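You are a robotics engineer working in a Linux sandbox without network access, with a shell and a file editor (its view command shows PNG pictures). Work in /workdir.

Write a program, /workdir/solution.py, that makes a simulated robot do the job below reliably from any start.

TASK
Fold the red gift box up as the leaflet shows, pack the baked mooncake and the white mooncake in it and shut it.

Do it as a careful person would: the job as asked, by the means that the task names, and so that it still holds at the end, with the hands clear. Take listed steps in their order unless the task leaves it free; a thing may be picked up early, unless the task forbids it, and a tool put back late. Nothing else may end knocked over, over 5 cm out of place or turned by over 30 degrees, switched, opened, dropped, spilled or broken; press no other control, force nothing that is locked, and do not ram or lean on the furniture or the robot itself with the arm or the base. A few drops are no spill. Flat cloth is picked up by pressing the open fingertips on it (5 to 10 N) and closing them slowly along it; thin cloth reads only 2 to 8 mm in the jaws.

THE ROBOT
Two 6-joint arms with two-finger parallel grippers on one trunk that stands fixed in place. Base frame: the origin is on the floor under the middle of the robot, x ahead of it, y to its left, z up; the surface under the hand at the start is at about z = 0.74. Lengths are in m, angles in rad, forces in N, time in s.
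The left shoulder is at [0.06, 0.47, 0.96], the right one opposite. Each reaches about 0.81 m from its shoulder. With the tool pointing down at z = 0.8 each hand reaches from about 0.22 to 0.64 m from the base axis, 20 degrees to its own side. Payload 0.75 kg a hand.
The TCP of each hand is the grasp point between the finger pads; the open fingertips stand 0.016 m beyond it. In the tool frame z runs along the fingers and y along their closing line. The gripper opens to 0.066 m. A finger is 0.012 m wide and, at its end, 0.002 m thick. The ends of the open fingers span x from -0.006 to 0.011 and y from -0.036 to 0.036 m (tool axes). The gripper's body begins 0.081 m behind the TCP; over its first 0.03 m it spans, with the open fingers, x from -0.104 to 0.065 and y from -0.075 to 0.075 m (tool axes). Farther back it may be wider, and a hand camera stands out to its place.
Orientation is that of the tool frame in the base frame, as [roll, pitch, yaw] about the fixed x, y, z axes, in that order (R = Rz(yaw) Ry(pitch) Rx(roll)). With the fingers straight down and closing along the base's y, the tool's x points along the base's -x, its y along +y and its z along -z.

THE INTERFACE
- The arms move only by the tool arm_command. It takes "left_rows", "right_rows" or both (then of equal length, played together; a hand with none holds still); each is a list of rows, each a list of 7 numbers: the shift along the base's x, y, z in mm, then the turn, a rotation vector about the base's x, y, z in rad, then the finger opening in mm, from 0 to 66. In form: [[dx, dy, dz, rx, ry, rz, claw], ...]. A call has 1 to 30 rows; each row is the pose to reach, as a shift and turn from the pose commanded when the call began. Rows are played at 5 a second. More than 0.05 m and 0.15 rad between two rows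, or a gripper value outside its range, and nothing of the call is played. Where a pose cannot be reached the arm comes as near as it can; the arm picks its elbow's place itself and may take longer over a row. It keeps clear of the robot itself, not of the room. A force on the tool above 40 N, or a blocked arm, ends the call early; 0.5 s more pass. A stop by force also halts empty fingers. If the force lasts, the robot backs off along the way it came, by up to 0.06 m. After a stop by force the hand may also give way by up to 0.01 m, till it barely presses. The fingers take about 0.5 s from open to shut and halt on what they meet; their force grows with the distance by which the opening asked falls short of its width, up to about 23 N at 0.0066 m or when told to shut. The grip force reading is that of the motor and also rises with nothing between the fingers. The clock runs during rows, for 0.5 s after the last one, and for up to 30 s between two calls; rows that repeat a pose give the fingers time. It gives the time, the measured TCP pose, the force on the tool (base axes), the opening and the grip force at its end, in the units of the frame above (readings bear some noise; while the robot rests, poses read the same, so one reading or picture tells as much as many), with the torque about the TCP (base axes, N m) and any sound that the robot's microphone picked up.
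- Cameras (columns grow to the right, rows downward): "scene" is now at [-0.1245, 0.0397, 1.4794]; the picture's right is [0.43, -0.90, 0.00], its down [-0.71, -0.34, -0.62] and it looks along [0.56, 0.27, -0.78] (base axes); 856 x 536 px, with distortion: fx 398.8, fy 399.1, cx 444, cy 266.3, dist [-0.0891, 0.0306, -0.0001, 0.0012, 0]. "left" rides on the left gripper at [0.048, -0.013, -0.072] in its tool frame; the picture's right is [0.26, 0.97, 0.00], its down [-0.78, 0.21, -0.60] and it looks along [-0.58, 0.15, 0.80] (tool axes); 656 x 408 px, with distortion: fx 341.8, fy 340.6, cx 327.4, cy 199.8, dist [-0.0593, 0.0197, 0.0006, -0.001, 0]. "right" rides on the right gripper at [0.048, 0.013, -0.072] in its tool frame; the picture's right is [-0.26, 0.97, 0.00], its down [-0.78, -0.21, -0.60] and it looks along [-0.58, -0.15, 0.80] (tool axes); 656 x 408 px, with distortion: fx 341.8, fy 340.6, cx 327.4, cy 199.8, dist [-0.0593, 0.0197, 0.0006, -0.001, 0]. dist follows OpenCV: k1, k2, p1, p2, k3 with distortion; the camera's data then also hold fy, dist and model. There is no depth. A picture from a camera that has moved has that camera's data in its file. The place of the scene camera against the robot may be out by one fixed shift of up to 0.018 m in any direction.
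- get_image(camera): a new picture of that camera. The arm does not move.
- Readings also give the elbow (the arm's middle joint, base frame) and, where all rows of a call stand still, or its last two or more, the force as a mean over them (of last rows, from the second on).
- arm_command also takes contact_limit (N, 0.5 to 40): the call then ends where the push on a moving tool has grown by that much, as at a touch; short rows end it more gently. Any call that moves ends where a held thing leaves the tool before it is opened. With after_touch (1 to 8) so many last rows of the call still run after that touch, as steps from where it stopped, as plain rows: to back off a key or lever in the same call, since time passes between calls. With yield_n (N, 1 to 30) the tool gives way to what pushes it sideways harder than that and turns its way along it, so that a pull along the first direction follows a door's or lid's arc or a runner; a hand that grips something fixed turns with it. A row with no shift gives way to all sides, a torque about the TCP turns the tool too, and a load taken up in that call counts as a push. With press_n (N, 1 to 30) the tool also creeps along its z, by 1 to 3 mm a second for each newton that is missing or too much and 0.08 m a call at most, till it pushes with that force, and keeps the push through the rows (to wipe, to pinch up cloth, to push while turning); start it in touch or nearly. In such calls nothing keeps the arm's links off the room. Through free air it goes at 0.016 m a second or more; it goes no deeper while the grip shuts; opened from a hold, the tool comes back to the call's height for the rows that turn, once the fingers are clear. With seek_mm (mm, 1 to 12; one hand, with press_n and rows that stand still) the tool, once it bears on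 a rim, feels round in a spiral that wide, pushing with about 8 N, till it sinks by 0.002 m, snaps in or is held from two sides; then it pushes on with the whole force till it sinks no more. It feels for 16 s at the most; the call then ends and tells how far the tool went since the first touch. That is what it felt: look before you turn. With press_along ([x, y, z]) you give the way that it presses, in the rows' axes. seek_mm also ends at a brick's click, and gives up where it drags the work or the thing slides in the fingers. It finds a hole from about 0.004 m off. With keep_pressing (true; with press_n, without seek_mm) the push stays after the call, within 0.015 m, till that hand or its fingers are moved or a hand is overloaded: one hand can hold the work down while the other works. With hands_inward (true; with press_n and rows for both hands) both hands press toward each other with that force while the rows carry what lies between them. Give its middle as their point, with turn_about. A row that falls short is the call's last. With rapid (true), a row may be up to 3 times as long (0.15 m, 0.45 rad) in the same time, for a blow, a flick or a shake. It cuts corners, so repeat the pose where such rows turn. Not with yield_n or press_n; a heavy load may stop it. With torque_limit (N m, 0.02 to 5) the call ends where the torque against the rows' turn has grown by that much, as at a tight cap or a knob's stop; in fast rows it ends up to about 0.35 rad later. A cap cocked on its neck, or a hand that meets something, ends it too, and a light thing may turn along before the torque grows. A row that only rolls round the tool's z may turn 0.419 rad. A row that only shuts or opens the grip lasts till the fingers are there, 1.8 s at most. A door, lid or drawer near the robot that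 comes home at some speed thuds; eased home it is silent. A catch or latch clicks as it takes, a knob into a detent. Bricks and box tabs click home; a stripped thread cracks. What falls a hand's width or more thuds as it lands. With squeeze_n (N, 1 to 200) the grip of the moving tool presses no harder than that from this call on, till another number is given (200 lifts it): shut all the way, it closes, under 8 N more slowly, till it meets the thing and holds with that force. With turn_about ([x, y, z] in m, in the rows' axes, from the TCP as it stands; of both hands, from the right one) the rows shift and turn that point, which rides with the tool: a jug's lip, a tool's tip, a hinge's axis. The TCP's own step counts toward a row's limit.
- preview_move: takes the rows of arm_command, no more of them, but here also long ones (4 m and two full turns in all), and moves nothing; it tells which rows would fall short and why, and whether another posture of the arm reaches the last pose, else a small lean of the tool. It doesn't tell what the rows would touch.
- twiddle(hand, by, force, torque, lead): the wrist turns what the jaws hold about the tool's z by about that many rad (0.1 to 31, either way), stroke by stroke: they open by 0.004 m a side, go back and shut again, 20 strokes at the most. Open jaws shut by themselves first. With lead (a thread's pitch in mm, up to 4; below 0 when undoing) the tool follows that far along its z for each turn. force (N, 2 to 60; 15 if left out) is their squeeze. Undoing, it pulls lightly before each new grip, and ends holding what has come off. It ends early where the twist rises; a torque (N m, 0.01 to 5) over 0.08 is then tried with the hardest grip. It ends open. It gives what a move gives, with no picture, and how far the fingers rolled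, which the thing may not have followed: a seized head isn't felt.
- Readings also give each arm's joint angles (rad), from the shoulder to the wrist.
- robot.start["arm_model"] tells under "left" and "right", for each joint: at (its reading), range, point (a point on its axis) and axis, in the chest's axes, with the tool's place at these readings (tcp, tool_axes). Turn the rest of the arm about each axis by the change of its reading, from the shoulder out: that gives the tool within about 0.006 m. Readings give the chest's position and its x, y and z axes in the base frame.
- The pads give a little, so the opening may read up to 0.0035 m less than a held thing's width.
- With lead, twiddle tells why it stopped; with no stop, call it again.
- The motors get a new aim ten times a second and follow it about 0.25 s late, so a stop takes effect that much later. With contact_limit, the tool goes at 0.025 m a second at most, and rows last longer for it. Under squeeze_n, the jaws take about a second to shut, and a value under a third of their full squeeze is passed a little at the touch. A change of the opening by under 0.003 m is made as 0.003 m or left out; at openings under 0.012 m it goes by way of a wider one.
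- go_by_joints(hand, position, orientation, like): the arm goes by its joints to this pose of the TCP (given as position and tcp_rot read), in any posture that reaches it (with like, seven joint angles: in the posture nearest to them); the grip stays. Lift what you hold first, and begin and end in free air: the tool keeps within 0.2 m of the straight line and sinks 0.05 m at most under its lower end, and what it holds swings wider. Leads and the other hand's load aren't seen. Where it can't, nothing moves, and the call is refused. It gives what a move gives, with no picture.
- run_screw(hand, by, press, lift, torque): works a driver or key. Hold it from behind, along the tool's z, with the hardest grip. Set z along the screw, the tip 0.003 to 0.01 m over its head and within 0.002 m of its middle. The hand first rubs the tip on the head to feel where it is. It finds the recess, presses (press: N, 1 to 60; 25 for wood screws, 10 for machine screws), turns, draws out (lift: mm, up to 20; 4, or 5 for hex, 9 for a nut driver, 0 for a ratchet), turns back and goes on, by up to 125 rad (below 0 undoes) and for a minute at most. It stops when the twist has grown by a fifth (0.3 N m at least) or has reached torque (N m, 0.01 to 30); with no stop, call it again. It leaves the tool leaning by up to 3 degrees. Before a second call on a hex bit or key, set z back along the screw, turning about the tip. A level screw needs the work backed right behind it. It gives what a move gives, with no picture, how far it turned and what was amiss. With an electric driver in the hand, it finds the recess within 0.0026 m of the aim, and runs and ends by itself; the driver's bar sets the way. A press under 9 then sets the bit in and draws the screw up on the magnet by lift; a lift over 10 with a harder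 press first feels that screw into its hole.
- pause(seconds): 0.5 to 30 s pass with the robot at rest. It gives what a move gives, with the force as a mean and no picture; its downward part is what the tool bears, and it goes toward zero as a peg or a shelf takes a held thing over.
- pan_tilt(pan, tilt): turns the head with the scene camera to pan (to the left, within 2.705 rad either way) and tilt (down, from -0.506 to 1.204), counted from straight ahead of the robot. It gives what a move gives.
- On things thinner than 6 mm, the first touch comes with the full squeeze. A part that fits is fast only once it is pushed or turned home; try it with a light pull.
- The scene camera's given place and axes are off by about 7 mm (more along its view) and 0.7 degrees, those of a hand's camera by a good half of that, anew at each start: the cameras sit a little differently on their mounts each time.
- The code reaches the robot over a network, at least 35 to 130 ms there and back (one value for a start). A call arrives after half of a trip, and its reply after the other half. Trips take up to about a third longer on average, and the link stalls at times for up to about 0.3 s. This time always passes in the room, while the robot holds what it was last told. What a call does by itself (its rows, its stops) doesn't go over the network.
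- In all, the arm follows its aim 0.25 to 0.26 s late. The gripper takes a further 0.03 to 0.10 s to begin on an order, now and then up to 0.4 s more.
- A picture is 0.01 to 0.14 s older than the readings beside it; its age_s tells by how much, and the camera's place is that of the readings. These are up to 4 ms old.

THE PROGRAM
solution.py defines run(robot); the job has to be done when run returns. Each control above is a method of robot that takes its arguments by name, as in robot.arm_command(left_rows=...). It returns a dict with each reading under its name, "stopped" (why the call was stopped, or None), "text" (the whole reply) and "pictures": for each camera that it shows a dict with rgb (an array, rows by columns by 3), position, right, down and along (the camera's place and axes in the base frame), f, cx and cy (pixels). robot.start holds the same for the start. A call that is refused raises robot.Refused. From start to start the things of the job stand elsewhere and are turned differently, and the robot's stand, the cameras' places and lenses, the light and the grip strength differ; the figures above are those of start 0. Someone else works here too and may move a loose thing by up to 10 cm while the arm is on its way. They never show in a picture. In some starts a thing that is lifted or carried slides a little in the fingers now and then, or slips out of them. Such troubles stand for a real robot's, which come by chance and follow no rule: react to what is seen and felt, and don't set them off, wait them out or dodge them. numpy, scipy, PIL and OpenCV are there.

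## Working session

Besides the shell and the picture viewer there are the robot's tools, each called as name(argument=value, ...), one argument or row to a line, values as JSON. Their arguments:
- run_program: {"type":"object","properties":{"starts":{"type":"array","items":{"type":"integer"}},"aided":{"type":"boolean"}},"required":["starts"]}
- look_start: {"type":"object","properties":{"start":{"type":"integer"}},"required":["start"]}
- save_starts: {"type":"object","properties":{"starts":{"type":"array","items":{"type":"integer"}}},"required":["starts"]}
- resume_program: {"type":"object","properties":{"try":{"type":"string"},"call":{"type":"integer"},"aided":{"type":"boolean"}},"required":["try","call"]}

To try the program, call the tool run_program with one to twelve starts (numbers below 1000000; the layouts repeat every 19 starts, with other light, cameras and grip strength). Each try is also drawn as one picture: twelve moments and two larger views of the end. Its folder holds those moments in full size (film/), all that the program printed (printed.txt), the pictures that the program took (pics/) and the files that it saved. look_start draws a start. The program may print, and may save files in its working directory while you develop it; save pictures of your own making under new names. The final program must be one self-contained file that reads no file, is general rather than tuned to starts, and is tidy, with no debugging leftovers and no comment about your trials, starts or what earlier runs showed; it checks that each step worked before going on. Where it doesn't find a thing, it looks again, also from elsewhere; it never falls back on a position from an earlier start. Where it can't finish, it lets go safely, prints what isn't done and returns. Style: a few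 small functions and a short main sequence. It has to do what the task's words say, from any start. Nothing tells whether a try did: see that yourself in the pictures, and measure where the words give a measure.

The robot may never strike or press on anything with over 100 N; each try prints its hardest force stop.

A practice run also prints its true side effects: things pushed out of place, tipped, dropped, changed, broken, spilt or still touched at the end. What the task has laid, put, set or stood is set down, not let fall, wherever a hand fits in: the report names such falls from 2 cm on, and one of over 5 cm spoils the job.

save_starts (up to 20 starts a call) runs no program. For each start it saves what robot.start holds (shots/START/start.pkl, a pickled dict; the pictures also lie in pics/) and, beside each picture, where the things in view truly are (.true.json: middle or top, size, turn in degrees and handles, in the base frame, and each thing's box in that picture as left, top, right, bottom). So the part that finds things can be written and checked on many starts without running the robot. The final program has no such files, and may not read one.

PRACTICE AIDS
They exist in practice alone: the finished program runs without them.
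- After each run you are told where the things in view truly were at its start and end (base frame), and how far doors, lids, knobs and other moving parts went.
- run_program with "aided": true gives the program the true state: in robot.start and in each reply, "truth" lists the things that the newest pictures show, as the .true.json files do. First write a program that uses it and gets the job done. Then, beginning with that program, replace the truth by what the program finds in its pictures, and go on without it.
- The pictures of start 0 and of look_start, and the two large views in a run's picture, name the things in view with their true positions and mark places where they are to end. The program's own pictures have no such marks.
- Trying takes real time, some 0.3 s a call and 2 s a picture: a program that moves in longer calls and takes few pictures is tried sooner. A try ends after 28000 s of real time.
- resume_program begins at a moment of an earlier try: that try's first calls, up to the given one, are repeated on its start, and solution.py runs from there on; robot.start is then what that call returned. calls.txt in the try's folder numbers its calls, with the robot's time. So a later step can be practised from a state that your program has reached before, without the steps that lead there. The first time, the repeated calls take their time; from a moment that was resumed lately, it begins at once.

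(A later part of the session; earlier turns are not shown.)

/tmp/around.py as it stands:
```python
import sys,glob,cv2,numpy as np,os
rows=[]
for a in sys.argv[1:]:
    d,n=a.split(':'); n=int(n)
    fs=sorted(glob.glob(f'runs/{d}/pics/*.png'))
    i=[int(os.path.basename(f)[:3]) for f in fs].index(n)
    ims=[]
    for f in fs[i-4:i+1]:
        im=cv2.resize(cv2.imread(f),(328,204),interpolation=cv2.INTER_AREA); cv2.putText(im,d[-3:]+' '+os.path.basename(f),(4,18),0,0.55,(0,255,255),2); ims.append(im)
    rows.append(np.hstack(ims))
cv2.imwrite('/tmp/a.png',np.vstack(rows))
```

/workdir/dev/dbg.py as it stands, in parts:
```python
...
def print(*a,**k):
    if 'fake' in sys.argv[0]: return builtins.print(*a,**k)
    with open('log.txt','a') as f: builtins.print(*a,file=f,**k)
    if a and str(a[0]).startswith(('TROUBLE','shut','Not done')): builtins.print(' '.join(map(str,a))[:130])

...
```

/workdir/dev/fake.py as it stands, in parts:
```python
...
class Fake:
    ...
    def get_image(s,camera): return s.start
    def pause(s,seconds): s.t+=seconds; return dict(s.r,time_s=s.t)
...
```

View /tmp/a.png

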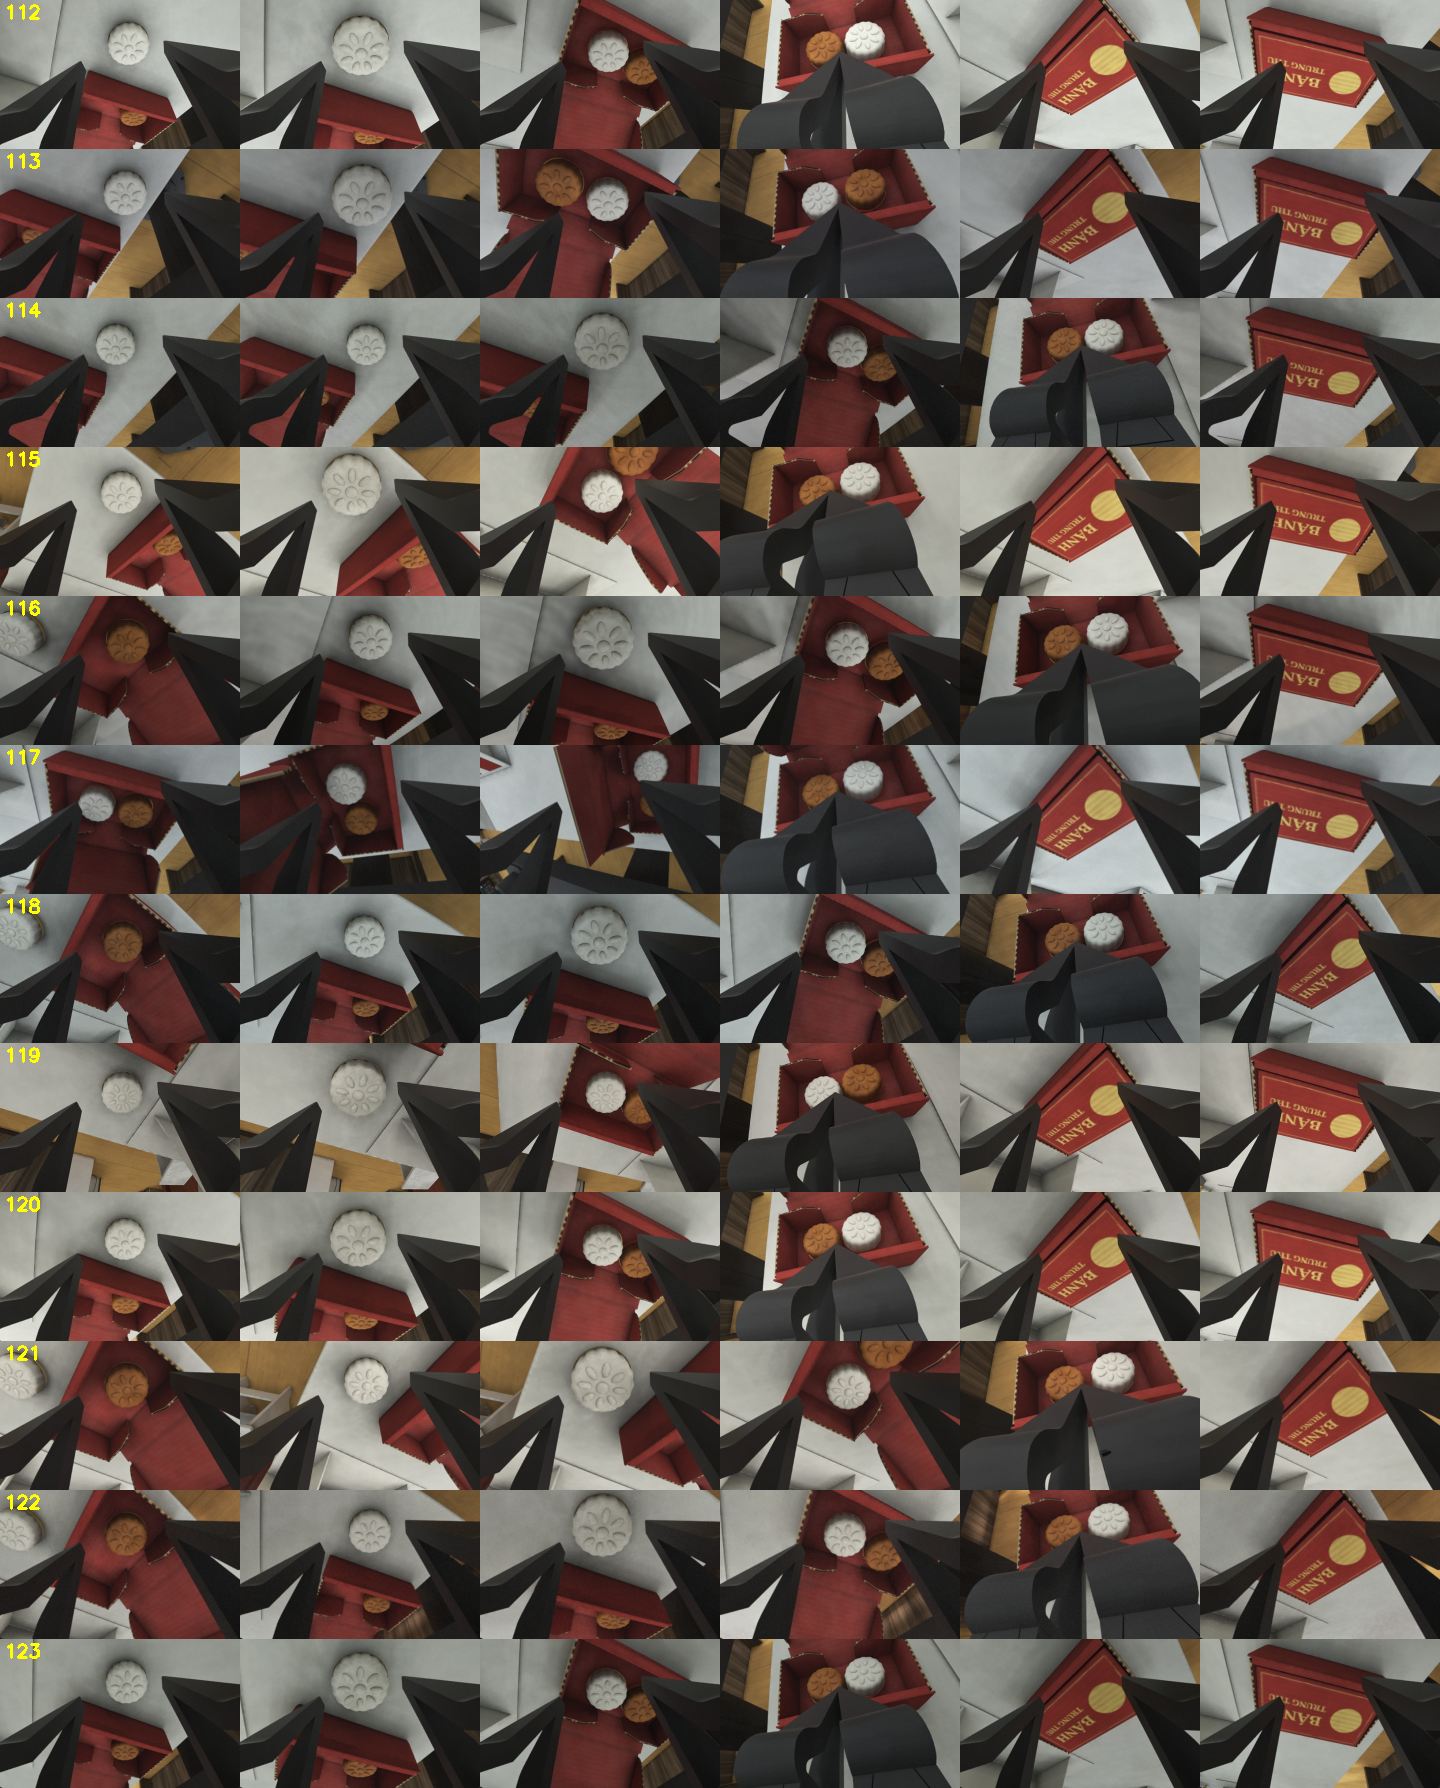

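```bash
cd /workdir; cat > /tmp/dur.py <<'E'
import sys,glob,os
d,a,b=sys.argv[1],int(sys.argv[2]),int(sys.argv[3])
L=[l.split() for l in open(f'runs/{d}/calls.txt')]
print(d,' '.join(f"{l[0]}:{ {'arm_command':'','get_image':'IMG','go_by_joints':'J','pause':'P'}.get(l[3],l[3])}{float(l[1])-float(p[1]):.1f}" for p,l in zip(L,L[1:]) if a<=int(l[0])<=b))
E
python3 /tmp/dur.py 121_start91 0 999; echo; python3 /tmp/dur.py 122_start113 420 600; echo; python3 /tmp/dur.py 122_start117 425 545; grep -n "OTHER_PLACES =" solution.py; python3 /tmp/around.py 122_start113:469 122_start113:512 122_start113:555 122_start117:475 122_start117:503 122_start117:862 122_start114:804 122_start122:692
```

```text
121_start91 2:J1.7 3:J1.6 4:IMG0.1 5:5.1 6:IMG0.0 7:1.7 8:IMG0.0 9:2.8 10:IMG0.1 11:4.8 12:IMG0.1 13:6.0 14:1.0 15:IMG0.1 16:6.1 17:2.8 18:IMG0.1 19:4.6 20:2.8 21:IMG0.1 22:1.3 23:IMG0.1 24:3.0 25:IMG0.1 26:2.9 27:IMG0.0 28:6.2 29:1.0 30:IMG0.1 31:4.9 32:IMG0.1 33:5.8 34:0.8 35:IMG0.1 36:P1.1 37:7.9 38:3.2 39:IMG0.1 40:0.8 41:1.0 42:0.8 43:0.7 44:0.9 45:0.8 46:IMG0.0 47:1.5 48:1.7 49:1.8 50:1.2 51:3.0 52:0.8 53:0.8 54:1.1 55:1.6 56:1.2 57:0.8 58:IMG0.0 59:7.8 60:2.7 61:IMG0.1 62:3.1 63:IMG0.0 64:1.1 65:1.0 66:0.7 67:0.8 68:0.8 69:0.8 70:IMG0.0 71:1.5 72:2.6 73:1.6 74:2.8 75:0.8 76:0.8 77:0.7 78:0.8 79:1.2 80:1.6 81:1.1 82:1.3 83:IMG0.1 84:12.6 85:5.0 86:IMG0.1 87:2.0 88:1.9 89:1.8 90:1.2 91:IMG0.0 92:14.1 93:3.5 94:IMG0.0 95:1.8 96:4.1 97:1.2 98:1.1 99:IMG0.1 100:10.4 101:IMG0.1 102:2.0 103:1.8 104:1.4 105:1.1 106:IMG0.1 107:10.0 108:IMG0.0 109:2.0 110:5.9 111:1.9 112:1.0 113:1.2 114:IMG0.1 115:3.5 116:IMG0.1 117:2.1 118:1.8 119:1.4 120:1.1 121:IMG0.1 122:5.6 123:3.9 124:IMG0.1 125:1.2 126:IMG0.1 127:3.0 128:IMG0.1 129:6.1 130:1.0 131:IMG0.0 132:4.7 133:IMG0.1 134:3.0 135:IMG0.1 136:3.9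 137:2.5 138:IMG0.1 139:1.2 140:IMG0.0 141:2.9 142:IMG0.1 143:4.7 144:IMG0.0 145:6.2 146:0.9 147:IMG0.1 148:6.1 149:2.8 150:IMG0.1 151:P1.3 152:3.1 153:IMG0.0 154:2.1 155:2.4 156:1.4 157:1.1 158:IMG0.1 159:5.4 160:IMG0.0 161:1.5 162:0.7 163:0.8 164:1.6 165:1.0 166:3.1 167:1.8 168:3.1 169:IMG0.1 170:5.5 171:IMG0.1 172:1.4 173:0.8 174:0.7 175:0.8 176:0.8 177:1.6 178:0.9 179:3.2 180:1.8 181:3.1 182:IMG0.1 183:P2.5 184:7.1 185:IMG0.1 186:1.4 187:1.7 188:1.0 189:3.0 190:1.8 191:3.5 192:IMG0.1 193:8.8 194:3.8 195:IMG0.1 196:2.1 197:2.3 198:2.0 199:1.2 200:IMG0.1 201:7.1 202:6.6 203:1.2 204:IMG0.0 205:2.2 206:4.8 207:IMG0.1 208:1.4 209:0.9 210:0.7 211:0.8 212:0.8 213:5.9 214:1.5 215:1.0 216:1.0 217:0.8 218:P3.6 219:3.2 220:1.2 221:1.2 222:5.9 223:1.0 224:3.6 225:IMG0.0 226:P4.8 227:3.9 228:IMG0.1 229:2.0 230:3.0 231:1.6 232:1.2 233:IMG0.0 234:7.8 235:1.5 236:IMG0.0 237:1.5 238:1.0 239:0.7 240:0.8 241:0.8 242:1.6 243:0.9 244:3.0 245:1.7 246:2.4 247:IMG0.0 248:8.4 249:IMG0.0 250:2.1 251:2.4 252:1.5 253:1.2 254:IMG0.1 255:10.4 256:4.1 257:IMG0.1 258:2.2 259:2.9 260:IMG0.1 261:1.5 262:0.8 263:0.9 264:0.7 265:6.0 266:1.1 267:1.0 268:0.8 269:P3.6 270:3.2 271:1.2 272:1.1 273:4.1 274:2.9 275:IMG0.1 276:P4.8 277:8.1 278:4.8 279:IMG0.1 280:2.8 281:2.4 282:IMG0.1 283:1.5 284:1.4 285:6.0 286:2.2 287:P2.5 288:3.7 289:1.1 290:IMG0.1 291:1.9 292:1.3 293:5.0 294:P2.5 295:2.9 296:1.2 297:1.2 298:4.2 299:2.6 300:IMG0.1 301:P2.7 302:8.7 303:1.4 304:IMG0.1 305:2.3 306:2.7 307:IMG0.0 308:1.3 309:1.4 310:6.4 311:2.0 312:P2.6 313:3.7 314:1.2 315:IMG0.0 316:1.9 317:1.5 318:5.2 319:P2.6 320:3.1 321:1.1 322:1.2 323:4.7 324:3.1 325:IMG0.1 326:P3.2 327:8.3 328:2.8 329:IMG0.0 330:2.8 331:3.4 332:IMG0.1 333:1.5 334:1.4 335:5.9 336:2.4 337:P2.5 338:3.7 339:1.2 340:IMG0.0 341:2.5 342:1.4 343:4.6 344:P2.6 345:3.0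 346:1.2 347:1.2 348:4.5 349:1.2 350:IMG0.1 351:P2.7 352:8.0 353:2.2 354:IMG0.0 355:2.5 356:3.0 357:IMG0.1 358:1.6 359:1.4 360:5.9 361:2.7 362:P2.5 363:2.8 364:1.2 365:IMG0.1 366:2.0 367:1.4 368:4.1 369:P2.6 370:3.0 371:1.2 372:1.2 373:5.5 374:1.3 375:IMG0.1 376:P2.8 377:9.4 378:2.4 379:IMG0.0 380:2.9 381:2.0 382:IMG0.0 383:1.5 384:0.9 385:0.8 386:0.7 387:0.8 388:6.1 389:2.7 390:P3.5 391:2.2 392:1.2 393:1.2 394:4.4 395:1.8 396:IMG0.1 397:P2.5 398:IMG0.1 399:IMG0.1 400:P1.2 401:3.8 402:4.4 403:IMG0.1 404:2.9 405:2.2 406:IMG0.1 407:1.7 408:5.9 409:5.2 410:2.4 411:2.6 412:1.1 413:1.6 414:1.6 415:1.6 416:1.2 417:1.6 418:1.3 419:0.7 420:0.8 421:0.8 422:0.7 423:2.2 424:2.0 425:0.9 426:0.7 427:0.8 428:0.8 429:2.2 430:1.9 431:1.2 432:1.2 433:IMG0.1 434:P1.3 435:4.5 436:2.2

122_start113 420:J0.8 421:IMG0.1 422:3.8 423:IMG0.0 424:6.8 425:IMG0.0 426:2.1 427:1.2 428:1.6 429:1.2 430:IMG0.0 431:8.8 432:3.3 433:IMG0.1 434:2.0 435:1.2 436:1.4 437:1.2 438:IMG0.1 439:6.0 440:5.0 441:IMG0.0 442:2.5 443:3.2 444:IMG0.1 445:3.7 446:1.4 447:3.4 448:P2.6 449:3.0 450:1.2 451:1.3 452:2.3 453:0.8 454:1.8 455:0.8 456:1.4 457:2.7 458:J0.8 459:J0.8 460:4.7 461:J0.9 462:J0.8 463:IMG0.1 464:3.3 465:IMG0.1 466:6.7 467:IMG0.1 468:2.0 469:1.2 470:1.4 471:1.2 472:IMG0.1 473:9.1 474:3.4 475:IMG0.1 476:2.0 477:1.3 478:1.6 479:1.2 480:IMG0.0 481:5.7 482:5.1 483:IMG0.1 484:2.9 485:3.3 486:IMG0.0 487:3.8 488:1.4 489:3.5 490:P2.5 491:3.1 492:1.2 493:1.2 494:3.0 495:0.8 496:1.4 497:0.7 498:0.8 499:2.5 500:J0.8 501:J0.8 502:4.9 503:J0.9 504:J0.7 505:IMG0.1 506:3.8 507:IMG0.1 508:6.9 509:IMG0.1 510:2.1 511:1.9 512:1.4 513:1.2 514:IMG0.1 515:2.7 516:IMG0.1 517:2.1 518:1.2 519:1.4 520:1.2 521:IMG0.1 522:12.2 523:3.6 524:IMG0.1 525:2.5 526:1.3 527:1.8 528:1.2 529:IMG0.0 530:6.5 531:4.3 532:IMG0.0 533:2.3 534:2.7 535:IMG0.0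 536:4.6 537:1.4 538:3.9 539:P2.6 540:3.0 541:1.7 542:1.2 543:4.5 544:2.0 545:IMG0.1 546:3.9 547:IMG0.1 548:5.5 549:4.5 550:IMG0.1 551:1.9 552:1.2 553:1.7 554:1.1 555:IMG0.1 556:4.2 557:IMG0.1 558:2.5 559:2.1 560:IMG0.1 561:1.5 562:0.8 563:0.9 564:0.8 565:5.8 566:2.8 567:P3.5 568:2.3 569:1.2 570:1.2 571:5.0 572:1.5 573:IMG0.1 574:5.5 575:4.4 576:IMG0.1 577:2.5 578:2.2 579:IMG0.1 580:1.4 581:5.9 582:5.2 583:2.4 584:2.6 585:1.2 586:1.6 587:1.4 588:1.6 589:0.8 590:1.6 591:1.3 592:0.8 593:0.9 594:0.8 595:0.8 596:2.2 597:2.1 598:0.8 599:0.8 600:0.8

122_start117 425:IMG0.1 426:4.1 427:IMG0.2 428:4.6 429:4.9 430:IMG0.2 431:2.9 432:3.3 433:IMG0.2 434:3.7 435:1.5 436:3.1 437:P2.6 438:3.2 439:1.2 440:1.3 441:2.9 442:0.8 443:1.9 444:0.9 445:1.4 446:2.3 447:J0.9 448:J0.9 449:4.7 450:J1.0 451:J0.8 452:IMG0.2 453:3.5 454:IMG0.1 455:7.3 456:IMG0.1 457:2.1 458:1.3 459:1.5 460:1.3 461:IMG0.1 462:6.1 463:4.9 464:IMG0.2 465:3.3 466:3.2 467:IMG0.2 468:3.9 469:1.5 470:3.6 471:P2.6 472:3.2 473:1.3 474:1.2 475:6.3 476:1.9 477:IMG0.1 478:7.2 479:IMG0.2 480:2.1 481:1.3 482:1.5 483:1.2 484:IMG0.2 485:4.3 486:IMG0.2 487:2.9 488:1.9 489:IMG0.1 490:1.5 491:0.9 492:0.9 493:0.8 494:0.9 495:5.9 496:2.3 497:P3.7 498:2.3 499:1.3 500:1.2 501:5.2 502:1.6 503:IMG0.1 504:5.5 505:4.5 506:IMG0.2 507:3.0 508:2.3 509:IMG0.2 510:1.8 511:5.9 512:4.8 513:2.5 514:2.7 515:1.3 516:1.7 517:1.5 518:1.6 519:1.4 520:1.7 521:1.4 522:0.8 523:0.9 524:2.3 525:2.0 526:0.9 527:1.1 528:0.8 529:0.9 530:1.0 531:2.3 532:2.1 533:1.2 534:1.3 535:IMG0.1 536:3.6 537:6.0 538:4.0 539:IMG0.2 540:2.1 541:0.8 542:0.9 543:0.8 544:3.5 545:3.7
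994:OTHER_PLACES = [(0, 0), (0, 0), (15, -25), (-10, 25), (25, 0), (0, -35)]        # added after so many mishaps
```

View /tmp/a.png

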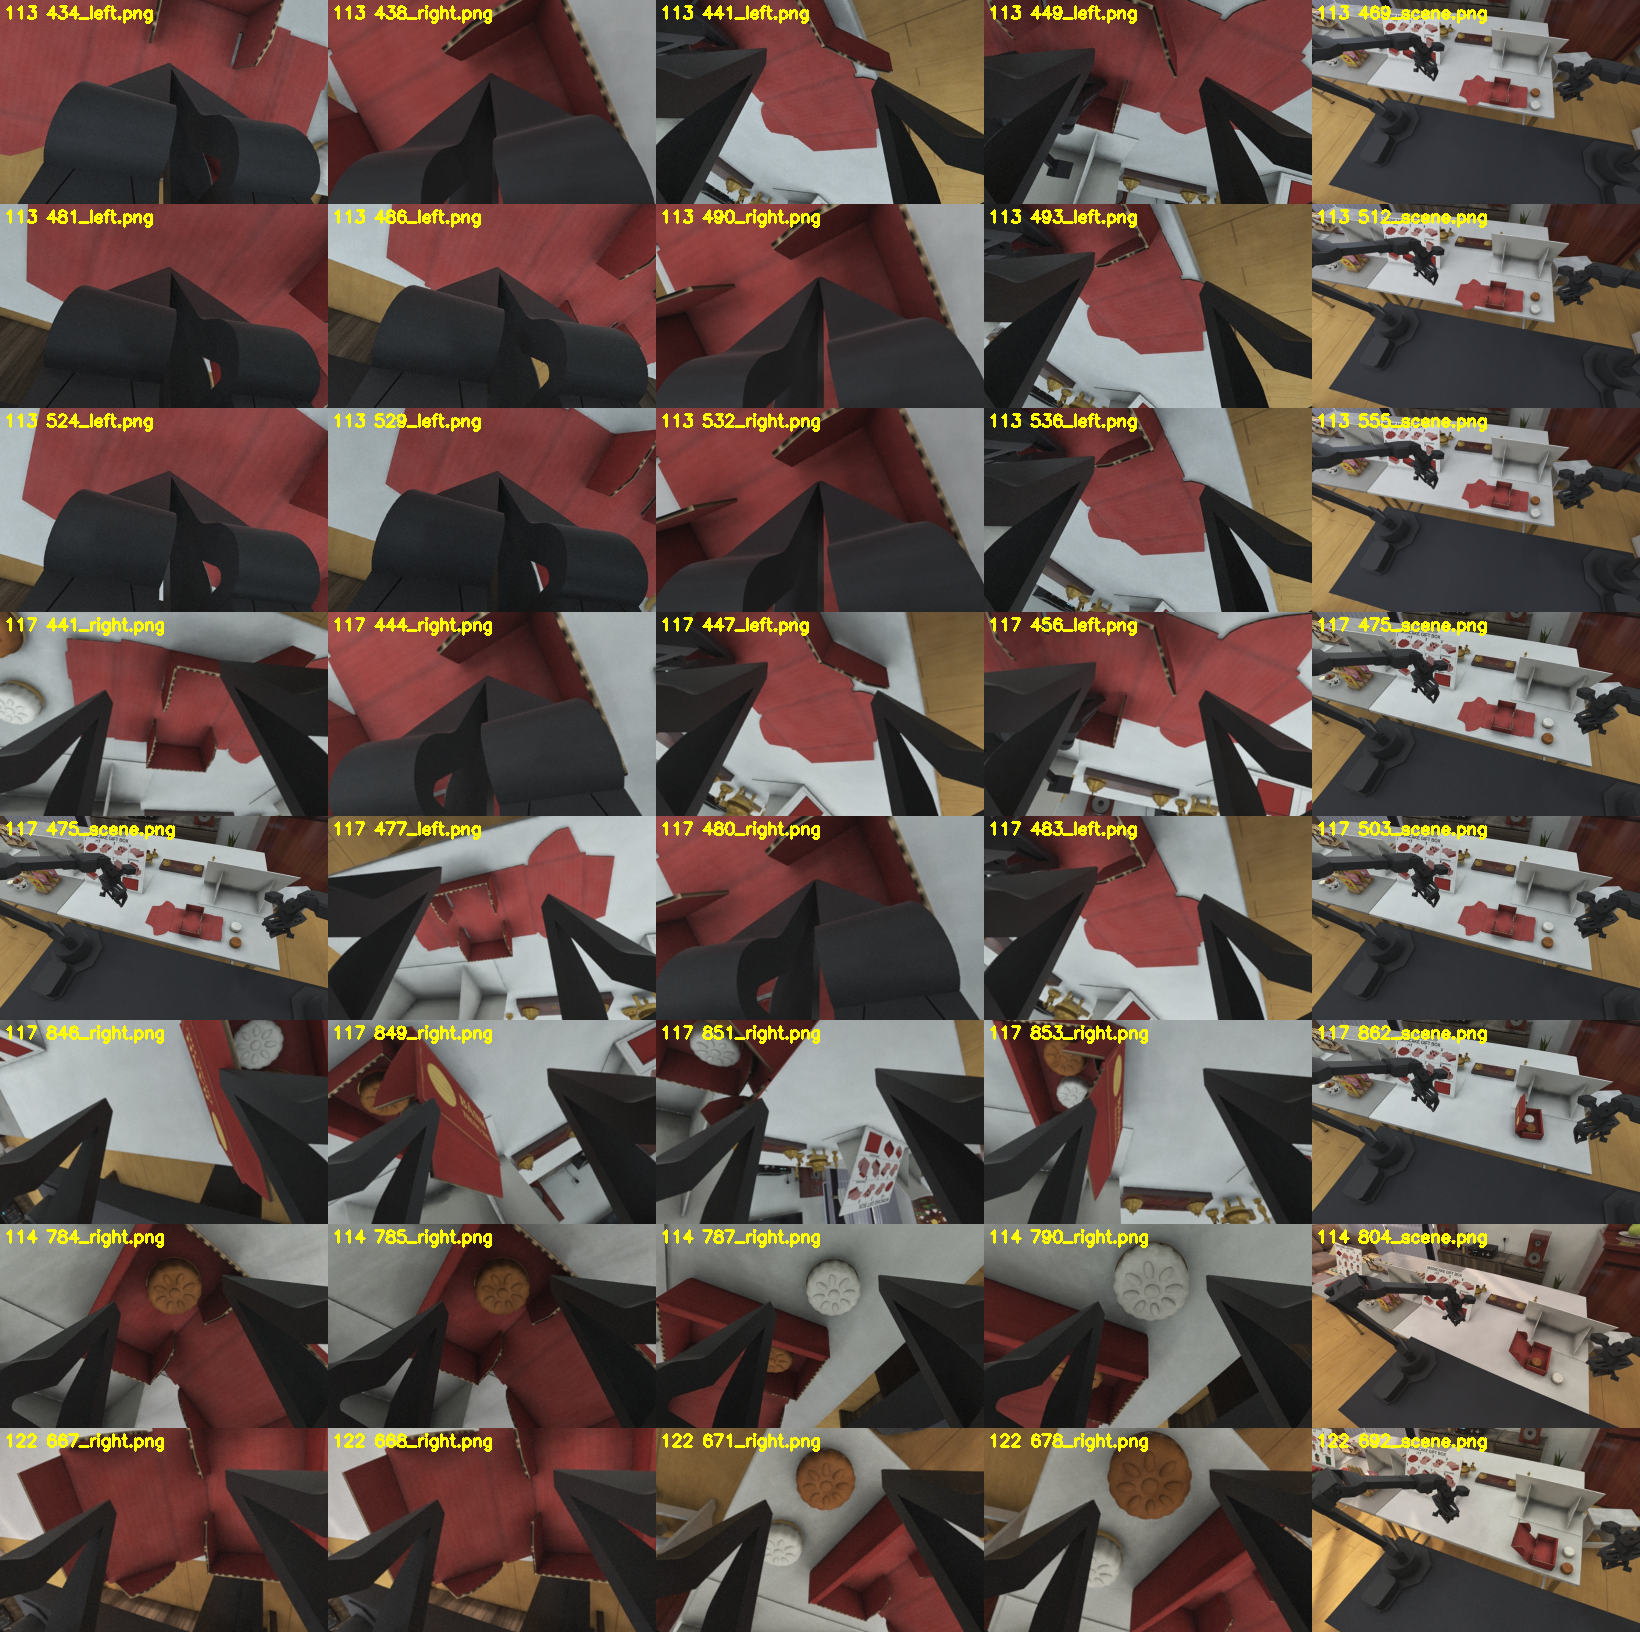

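```bash
cd /workdir; cat > solution.py <<'E'
import cv2, numpy as np
def run(robot):
    print(robot.start['stopped']); print(robot.start['text'])
    for c in ('scene', 'left', 'right'):
        robot.get_image(camera=c)
    print(robot.pause(seconds=1)['text'])
E
sed -n '/^def round_corner/,/^def roll_over/p' dev/steps.py | grep -v '#D$'; sed -n '/    def obstacles/,$p' dev/world.py | grep -v '#D$'
```

```text
def round_corner(world, name, how, start, end, inside):
    """The way of two fingers that turn an ear; they first tip its side out a little, and at last set it upright."""
    side, path = PANELS[name][0], []
    now = world.angles[side]
    for angle in np.linspace(start - 15, end, int((end - start) / 9) + 3):
        tipped = np.interp(angle, (start - 15, start + 10), (now, min(now, 82))) if inside else np.interp(angle, (110, end), (now, 91))
        clear = np.interp(angle, (start - 15, start + (5 if inside else 60)), (6, 0))
        path.append(straddle(world.hinge(name, {side: tipped}), *how, angle, inside, clear))
    return path


def turn_ear(world, arm, name, how, end, inside):
    path = round_corner(world, name, how, world.angles[name], end, inside)
    (T, gap), rest, side = path[0], 0.56 * end, PANELS[name][0]
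    world.travel(arm, raised(T, 45), gap)
    world.handled = [name]
    arm.go(T, pace=12)
    arm.follow(path, 6, squeeze_n=10)
    world.robot.pause(seconds=2)
    world.expect(side, min(world.angles[side], 82) if inside else 90, 4)
    arm.follow(round_corner(world, name, how, rest - 5, end, inside)[::-1], 12, squeeze_n=200)
    arm.rise(45, 66)
    world.expect(name, rest, 6)
    world.loosen(2, 1)


def fold_ear(world, name):
    """Bend an ear in against a finger inside its side, then pinch it flat to the side, so that it stays turned in."""
    x, y = np.sign(PANELS[name][1]) * (-1, 1)
    spots = [(40 * x, 20 * y), (40 * x, -20 * y), (0, -30 * y), (45 * x, 62 * y)]

    def plan():
        hinge, moves = world.hinge(name), []
        for arm, finger, turn, tilt in product(world.arms, (1, -1), (-50, 0, 50), (0, 10, 18, 26)):
            how = lean(bearing(SHOULDER[arm.side] - hinge[:3, 3]) + turn, tilt, 0)[:, 2], finger
            path = [straddle(hinge, *how, *stage, 0) for stage in EAR_STAGES]
            moves.append(Move(arm, path, 4 * (1 - abs(how[0] @ hinge[:3, 1])), how=how))
        return pair(world, moves, [name, PANELS[name][0]], holds(world, spots), [{name: 90}], 'fold the ' + name)

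    for _ in range(4):
        move, holder = station(world, TWO_HANDS_Y, plan)
        arm = move.arm
        world.park(arm)
        hold(world, holder, 15)
        world.travel(arm, raised(move.path[0][0], 55), 66)
        world.check(arm)
        if world.angles[name] < 40:
            turn_ear(world, arm, name, move.how, 100, True)
            world.check(arm)
        turn_ear(world, arm, name, move.how, 165, False)
        holder.arm.rise(40)
        world.inspect(arm, name)
        if world.angles[name] > 72:
            return
    raise Trouble(f'the {name} does not stay in')


def roll_over(world, how, upright, end):
    def obstacles(self, spare=(), changed=()):
        """Points on the cakes and on the raised panels, except the spared ones."""
        names, card = self.card(changed)
        return np.vstack([apply(self.box(), card[(card[:, 2] > 8) & ~np.isin(names, spare)]), np.zeros((1, 3))]
                         + [cake + CAKE for cake in self.cakes.values()]
                         + [apply(self.box(), cake + CAKE) for cake in self.packed.values()])

    def cost(self, arm, poses, obstacles):
        """How awkward these (pose, opening) pairs are for the arm; from 1 on they cannot be used."""
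        costs = [strain(arm.side, pose[0]) for pose in poses]
        if max(costs) >= 1:
            return max(costs) + 10
        for T, gap, *_ in poses:
            x, y, z = (points := hull(T, gap)).T
            room = min(obstacles.query(points, distance_upper_bound=20)[0].min(), z[:len(BODY)].min() - TABLE,
                       np.maximum(x - PLATFORM[0], z - PLATFORM[1]).min() + 4, self.beyond(points).min())
            costs.append(max(16 - room, 0) / 12)
        return max(costs) + 0.1 * np.mean(costs) - 0.1

    def beyond(self, points):
        """How far these points keep from what stands around the free part of the table."""
        x, y, z = np.moveaxis(points - (self.edge + BOARDS, 0, TABLE), -1, 0)
        right, left = self.alley
        foot, struts = (-x, y - right, z - 4), (0.34 * z - x, y - right + 75, z - 205)
        board, leaflet = (0.87 * (193 - 0.55 * z - x), y - right, z - 270), (0.87 * (0.55 * z - x), left - y, z - 270)
        corner = (0.87 * (FAR_LEFT[0] + 0.55 * z - points[..., 0]), max(left - 30, FAR_LEFT[1]) - y, z - 270)
        return np.min([np.max(faces, 0) for faces in (foot, struts, board, leaflet, corner, (250 - x, z - 200))], 0)

    def rank(self, options, obstacles):
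        """The usable ones of these moves, the least awkward first."""
        tree = cKDTree(obstacles)
        moves = [SimpleNamespace(**{**vars(move), 'cost': self.cost(move.arm, sample(move.path), tree)}) for move in options]
        for move in moves:
            move.penalty += 0.12 * max(self.mishaps - 1, 0) * self.dice.random()
        return sorted((move for move in moves if move.cost < 1), key=lambda move: move.cost + move.penalty)

    def travel(self, arm, T, gap=None, spare=()):
        """Take the hand there by a way that keeps clear of everything."""
        gap, other = arm.gap if gap is None else gap, arm.other
        obstacles = cKDTree(np.vstack([self.obstacles(spare), hull(other.aim, other.gap, 6)]))

        def lifted(A, height):
            return frame(p=Z * max(TABLE + height - A[2, 3], 0)) @ A

        def awkward(way):
            poses = [(between(arm.side, A, B, share), max(gap, arm.gap)) for A, B in zip([arm.aim] + way, way)
                     for share in np.linspace(0, 1, 3 + int(apart(A, B)[0] / 20 + apart(A, B)[1] / 10))[1:-1]]
            return self.cost(arm, poses, obstacles)

        ways = [[T]] + [[lifted(arm.aim, height), *via, lifted(T, height), T]
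                        for via in ([], [REST[arm.side]]) for height in (90, 130, 180, 250)]
        enough = max(0.6, self.cost(arm, [(arm.aim, arm.gap), (T, gap)], obstacles) + 0.05)
        way = next((way for way in ways if awkward(way) < enough), None) or min(ways, key=awkward)
        arm.follow([(A, gap) for A in way], 40)
        arm.arrive()

    def park(self, arm):
        if apart(arm.aim, REST[arm.side])[0] > 20:
            self.travel(arm, REST[arm.side])


def within_walls(point):
    return abs(point[0]) < 80 and abs(point[1]) < 50


def sample(path):
    return path[::len(path) // 9 + 1] + path[-1:] * (len(path) > 8)


SURFACE = np.array([(x, y, 0) for x in range(-132, 133, 6) for y in range(-160, 240, 6) if CHART[y + 250, x + 250] >= 0])
CAKE = np.array([(r * np.cos(a), r * np.sin(a), z) for a in np.arange(0, 6.28, 0.3)
                 for r, z in ((CAKE_RADIUS, 8), (CAKE_RADIUS, 19), (CAKE_RADIUS, CAKE_HEIGHT), (13, CAKE_HEIGHT))])
REST = {'left': frame(lean(0, 0, 60), (290, 370, 930)), 'right': frame(lean(0, 0, 120), (290, -270, 930))}
```

resume_program(
  try="122_start113",
  call=452,
  aided=false,
)

```text
start 113: the program ran to its end; ended at 938 s after 4 calls; force stops 2, the hardest at 40 N; side effects: none; picture: runs/123_start113/film.png
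truly, at the start (base frame, m): red gift box middle [0.5, 0.283, 0.741], turned -74.0 degrees; baked mooncake middle [0.466, 0.067, 0.755], turned -120.0 degrees; red gift box inside top [0.502, 0.284, 0.743], turned -74.0 degrees; white mooncake middle [0.364, 0.069, 0.755], turned 90.0 degrees; red gift box left front ear middle [0.396, 0.365, 0.741], turned to -0.0 degrees (shut 90.0, open 0.0); red gift box inner wall middle [0.371, 0.246, 0.741], turned to -0.0 degrees (shut 90.0, open 0.0); red gift box wall top middle [0.398, 0.254, 0.741], turned to -0.0 degrees (shut 90.0, open 0.0); red gift box front wall middle [0.426, 0.262, 0.741], turned to -0.0 degrees (shut 90.0, open 0.0); red gift box left side middle [0.471, 0.386, 0.741], turned to -0.0 degrees (shut 90.0, open 0.0); red gift box right front ear middle [0.456, 0.159, 0.741], turned to -0.0 degrees (shut 90.0, open 0.0); red gift box left back ear middle [0.545, 0.407, 0.741], turned to 0.0 degrees (shut 90.0, open 0.0); red gift box right side middle [0.53, 0.18, 0.741], turned to -0.0 degrees (shut 90.0, open 0.0); red gift box back wall middle [0.575, 0.305, 0.741], turned to -0.0 degrees (shut 90.0, open 0.0)
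truly, at the end (base frame, m): red gift box middle [0.396, 0.044, 0.741], turned 1.0 degrees; baked mooncake middle [0.442, -0.185, 0.755], turned -120.0 degrees; red gift box inside top [0.396, 0.045, 0.743], turned 1.0 degrees; white mooncake middle [0.35, -0.185, 0.755], turned 93.0 degrees; red gift box left back ear middle [0.339, 0.088, 0.77], turned to 95.7 degrees (shut 90.0, open 0.0); red gift box left side middle [0.312, 0.042, 0.767], turned to 84.0 degrees (shut 90.0, open 0.0); red gift box right front ear middle [0.45, -0.002, 0.768], turned to 91.9 degrees (shut 90.0, open 0.0); red gift box left front ear middle [0.342, -0.004, 0.77], turned to 92.6 degrees (shut 90.0, open 0.0); red gift box right side middle [0.478, 0.045, 0.767], turned to 87.1 degrees (shut 90.0, open 0.0); red gift box right back ear middle [0.449, 0.092, 0.768], turned to 92.0 degrees (shut 90.0, open 0.0); red gift box back wall middle [0.394, 0.121, 0.742], turned to 0.0 degrees (shut 90.0, open 0.0); red gift box front wall middle [0.397, -0.033, 0.742], turned to 0.0 degrees (shut 90.0, open 0.0); red gift box left lid wing middle [0.298, 0.194, 0.742], turned to 0.2 degrees (shut 90.0, open 0.0); red gift box wall top middle [0.398, -0.062, 0.742], turned to 9.1 degrees (shut 90.0, open 0.0); red gift box lid middle [0.393, 0.193, 0.742], turned to -0.0 degrees (shut 90.0, open 0.0); red gift box inner wall middle [0.398, -0.09, 0.746], turned to -0.4 degrees (shut 90.0, open 0.0)
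truly, parts that move: red gift box left front ear turns from 90 (shut) to 0 (open) degrees: -0 at the start, -72.6 to 168 on the way, 92.6 at the end; red gift box inner wall turns from 90 (shut) to 0 (open) degrees: -0 at the start, -1 to 13.8 on the way, -0.4 at the end; red gift box wall top turns from 90 (shut) to 0 (open) degrees: -0 at the start, -0 to 25.9 on the way, 9.1 at the end; red gift box front wall turns from 90 (shut) to 0 (open) degrees: -0 at the start, -0.2 to 0.2 on the way, 0 at the end; red gift box left side turns from 90 (shut) to 0 (open) degrees: -0 at the start, -0 to 159.2 on the way, 84 at the end; red gift box right front ear turns from 90 (shut) to 0 (open) degrees: -0 at the start, -69.4 to 167.8 on the way, 91.9 at the end; red gift box left back ear turns from 90 (shut) to 0 (open) degrees: 0 at the start, -72.6 to 165.3 on the way, 95.7 at the end; red gift box right side turns from 90 (shut) to 0 (open) degrees: -0 at the start, -0 to 158.2 on the way, 87.1 at the end
stopped in row 7 (right hand): the force on the tool passed its limit at 40 N (the readings are from after the stop); the commanded pose is now the measured one
time_s: 935.8
left_position: [0.3228, 0.0728, 0.8455]
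left_tcp_rot: [3.039, 0.33, 2.506]
left_wrist_force: [0.0, -0.5, 1.6]
left_ft_torque: [-0.03, 0.01, 0.03]
left_finger_gap: 0.0639
left_gripper_force: 0.0
left_joint angles: [1.082, 0.435, 0.0, 1.754, -0.353, 0.731, 0.702]
left_elbow: [0.1449, 0.3111, 1.2071]
right_position: [0.4269, 0.0347, 0.8723]
right_tcp_rot: [-3.091, -0.48, 1.374]
right_wrist_force: [-6.7, -8.3, -0.9]
right_ft_torque: [0.02, -0.12, 0.03]
right_finger_gap: 0.0
right_gripper_force: 0.0
right_joint angles: [0.855, 0.799, 0.0, 1.031, 0.344, 0.939, 2.457]
right_elbow: [0.2279, -0.2759, 1.1269]
right joints allow a turn about the tool's z of: [0.524, -5.411]
chest position: [0.0001, -0.0001, 0.9599]
chest axes: [[1.0, 0.0, 0.0], [0.0, 1.0, 0.0], [0.0, 0.0, 1.0]]
head pan, tilt: [0.202, 1.004]
stops so far: 2, the hardest at 40 N
stopped in row 7 (right hand): the force on the tool passed its limit at 40 N (the readings are from after the stop); the commanded pose is now the measured one
time_s: 937.7
left_position: [0.3227, 0.0728, 0.8455]
left_tcp_rot: [3.039, 0.33, 2.506]
left_wrist_force: [0.9, 1.1, 0.7]
left_mean force: [-0.09, 0.89, 0.95]
left_ft_torque: [-0.08, -0.04, 0.09]
left_finger_gap: 0.0639
left_gripper_force: 0.0
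left_joint angles: [1.084, 0.435, 0.0, 1.754, -0.353, 0.731, 0.702]
left_elbow: [0.1449, 0.3111, 1.2071]
right_position: [0.4274, 0.0358, 0.8728]
right_tcp_rot: [-3.089, -0.48, 1.37]
right_wrist_force: [-5.9, -7.7, -1.9]
right_mean force: [-6.79, -8.14, -0.42]
right_ft_torque: [0.05, -0.14, 0.04]
right_finger_gap: 0.0
right_gripper_force: 0.0
right_joint angles: [0.855, 0.805, 0.0, 1.021, 0.346, 0.942, 2.463]
right_elbow: [0.2291, -0.2759, 1.125]
chest position: [0.0001, -0.0001, 0.9599]
chest axes: [[1.0, 0.0, 0.0], [0.0, 1.0, 0.0], [0.0, 0.0, 1.0]]
head pan, tilt: [0.202, 1.004]
stops so far: 2, the hardest at 40 N
```

```bash
cd /workdir; cp final_122.py solution.py; cat runs/123_start113/printed.txt | cut -c1-400; ls runs/123_start113/pics | head
```

```text
stopped in row 7 (right hand): the force on the tool passed its limit at 40 N (the readings are from after the stop); the commanded pose is now the measured one
time_s: 935.8
left_position: [0.3228, 0.0728, 0.8455]
left_tcp_rot: [3.039, 0.33, 2.506]
left_wrist_force: [0.0, -0.5, 1.6]
left_ft_torque: [-0.03, 0.01, 0.03]
left_finger_gap: 0.0639
left_gripper_force: 0.0
left_joint angles: [1.082, 0.435, 0.0, 1.754, -0.353, 0.731, 0.702]
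left_elbow: [0.1449, 0.3111, 1.2071]
right_position: [0.4269, 0.0347, 0.8723]
right_tcp_rot: [-3.091, -0.48, 1.374]
right_wrist_force: [-6.7, -8.3, -0.9]
right_ft_torque: [0.02, -0.12, 0.03]
right_finger_gap: 0.0
right_gripper_force: 0.0
right_joint angles: [0.855, 0.799, 0.0, 1.031, 0.344, 0.939, 2.457]
right_elbow: [0.2279, -0.2759, 1.1269]
right joints allow a turn about the tool's z of: [0.524, -5.411]
chest position: [0.0001, -0.0001, 0.9599]
chest axes: [[1.0, 0.0, 0.0], [0.0, 1.0, 0.0], [0.0, 0.0, 1.0]]
head pan, tilt: [0.202, 1.004]
stops so far: 2, the hardest at 40 N
stopped in row 7 (right hand): the force on the tool passed its limit at 40 N (the readings are from after the stop); the commanded pose is now the measured one
time_s: 937.7
left_position: [0.3227, 0.0728, 0.8455]
left_tcp_rot: [3.039, 0.33, 2.506]
left_wrist_force: [0.9, 1.1, 0.7]
left_mean force: [-0.09, 0.89, 0.95]
left_ft_torque: [-0.08, -0.04, 0.09]
left_finger_gap: 0.0639
left_gripper_force: 0.0
left_joint angles: [1.084, 0.435, 0.0, 1.754, -0.353, 0.731, 0.702]
left_elbow: [0.1449, 0.3111, 1.2071]
right_position: [0.4274, 0.0358, 0.8728]
right_tcp_rot: [-3.089, -0.48, 1.37]
right_wrist_force: [-5.9, -7.7, -1.9]
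right_mean force: [-6.79, -8.14, -0.42]
right_ft_torque: [0.05, -0.14, 0.04]
right_finger_gap: 0.0
right_gripper_force: 0.0
right_joint angles: [0.855, 0.805, 0.0, 1.021, 0.346, 0.942, 2.463]
right_elbow: [0.2291, -0.2759, 1.125]
chest position: [0.0001, -0.0001, 0.9599]
chest axes: [[1.0, 0.0, 0.0], [0.0, 1.0, 0.0], [0.0, 0.0, 1.0]]
head pan, tilt: [0.202, 1.004]
stops so far: 2, the hardest at 40 N
503_scene.json
503_scene.png
504_left.json
504_left.png
505_right.json
505_right.png
```

```bash
cd /workdir; python3 -c "
import cv2,numpy as np
d='runs/123_start113/pics/'
s=cv2.imread(d+'503_scene.png'); s=cv2.resize(s[60:400,150:700],None,fx=2.385,fy=2.385,interpolation=cv2.INTER_CUBIC)
b=np.hstack([cv2.imread(d+'504_left.png'),cv2.imread(d+'505_right.png')]); s=cv2.resize(s,(b.shape[1],s.shape[0]))
cv2.imwrite('/tmp/a.png',np.vstack([s,b]))"; sed -n '/    def viewpoints/,/    def calibrate/p' dev/world.py | grep -v '#D$'; sed -n '/^def holds/,/^def skim/p' dev/steps.py | grep -v '#D$'; sed -n '/^def strain/,/^def /p;/^def between/,/^def /p' dev/arm.py
```

```text
    def viewpoints(self, arm, names):
        """Poses of this hand from which these panels show their angles well, the best first."""
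        target = np.mean([apply(self.panel(n), (*np.mean(PANELS[n][3], 0), 0)) for n in names], 0)
        other, near = hull(arm.other.aim, arm.other.gap, 10), 160 + min(6 * np.sqrt(self.spread[24, 24]), 130)
        obstacles, views = np.vstack([self.obstacles(), other]), []
        for distance in near + np.array([0, 50, 120, 200, 290]):
            turns = [lean(bearing(SHOULDER[arm.side] - target), tilt, heading) for tilt in (5, 30) for heading in range(0, 360, 30)]
            aside = apply(inv(arm.mount), np.array([0, -0.15, 1]) * distance)
            if len(views) < 14:
                views += self.rank([Move(arm, [(frame(R, target - R @ aside), 66)], distance / 500) for R in turns], obstacles)
        for view in views:
            T = view.path[0][0]
            box = arm.mount @ inv(T) @ self.box()
            hands = apply(arm.mount @ inv(T), np.vstack([hull(T, 66), other]))
            panels, points, pixels, normals = box_edges(arm.lens, box, self.angles, masked=False)
            clear = cKDTree(arm.lens.pixels(hands[hands[:, 2] > 15])).query(pixels)[0] > 20
            worth = [min(clear[~np.isin(panels, family(set(names) - {'bottom'}))].sum(), 150) / 3]
            for name in set(names) - {'bottom'}:
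                turned = apply(box, carry(fold({**self.angles, name: self.angles[name] + 1}), panels, points))
                worth.append(np.minimum(abs(((arm.lens.pixels(turned) - pixels) * normals).sum(1)), 1.5)[clear].sum())
            view.penalty += view.cost / 2 + sum(apart(arm.aim, T)) / 600 + sum(20 / (value + 1) for value in worth)
        return [view.path[0][0] for view in sorted(views, key=lambda view: view.penalty)]

    def tour(self, arm, names, count, step=35):
        """Take the hand to so many viewpoints, one after the other, that differ by this many degrees."""
        self.park(arm.other)
        visited = []
        for T in self.viewpoints(arm, names or ['bottom']):
            if len(visited) < count and all(apart(T, A)[1] > step for A in visited):
                visited.append(T)
                self.travel(arm, T, 66)
                yield T

    def inspect(self, arm, *names):
        """Find the box's place and measure these hinges, from several places if need be."""
        if not names and self.look(arm):
            return
        for _ in self.tour(arm, names, 4):
            if self.look(arm, *[name for name in names if name != 'bottom']):
                return
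            self.loosen(6, 3)
        raise Trouble(f"cannot make out the box's {' and '.join(names) or 'place'}")

    def calibrate(self, arm):
def holds(world, spots, tilts=(15, 30, 40, 47)):
    """Ways of pressing the card down at one of these spots."""
    moves = []
    for arm, (rank, spot) in product(world.arms, enumerate(spots)):
        point = apply(world.box(), (*spot, CARD)[:3])
        home = bearing(SHOULDER[arm.side] - point)
        for azimuth, tilt in product(home + np.array([-50, -25, 0, 25, 50]), tilts):
            moves.append(Move(arm, [(fingertip(lean(azimuth, tilt, azimuth + 90), point), 0)], 0.05 * rank, point=point))
    return moves


def pair(world, moves, spare, holders, bends, what):
    """The best of these moves together with a way for the other hand to hold the box, clear of the card as it bends."""
    obstacles = np.vstack([world.obstacles(changed=bend) for bend in [()] + bends] + [cake + 1.3 * CAKE for cake in world.cakes.values()])
    pairs = []
    usable = {arm: world.rank([holder for holder in holders if holder.arm is not arm], obstacles) for arm in world.arms}
    for move in world.rank([move for move in moves if usable[move.arm]], world.obstacles(spare))[:30]:
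        if pairs and move.cost + move.penalty > pairs[0][0]:
            break
        swept = np.vstack([hull(T, gap, 8) for T, gap, *_ in move.path[::len(move.path) // 9 + 1]])
        for holder in world.rank(usable[move.arm], np.vstack([obstacles, swept]))[:1]:
            lever = abs(np.cross(holder.point - move.point, move.line)[2]) if hasattr(move, 'line') else 0
            pairs.append((move.cost + move.penalty + 0.7 * holder.cost ** 2 + holder.penalty + lever / 100, move, holder))
            pairs.sort(key=lambda pair: pair[0])
    if not pairs:
        raise Trouble(f'no room to {what}')
    return pairs[0][1:]


def hold(world, move, force=15):
    T, gap = move.path[0]
    world.travel(move.arm, raised(T, 25), gap)
    world.check(move.arm)
    move.arm.follow([(T,), (T, gap, -Z * force)], 7)
    world.loosen(2, 1)


def skim(world, move, force, pace):
def strain(side, T):
    """How near this pose takes the arm to its limits; from 1 on it is out of bounds."""
    _, shoulder, elbow, roll, pitch, turn = np.degrees(joints(side, T))
    return max((95 - elbow) / 55, (elbow - 120) / 40, (shoulder - 30) / 36, (abs(roll) - 70) / 60,
               (45 - pitch) / 30, (pitch - 90) / 30, (abs(turn) - 120) / 45, 0)


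def give(side, q, push):
def between(side, A, B, share):
    """On the straight way from A to B, turned as the joints would turn it."""
    a, b = joints(side, A), joints(side, B)
    turn = rotvec(B[:3, :3] @ A[:3, :3].T)
    direct = np.linalg.norm(turn) < 0.3 and abs(a - b).max() < 1
    R = spin(turn, share) @ A[:3, :3] if direct else chain(side, a + (b - a) * share)[0][:3, :3]
    return frame(R, A[:3, 3] + (B[:3, 3] - A[:3, 3]) * share)


def apart(A, B):
```

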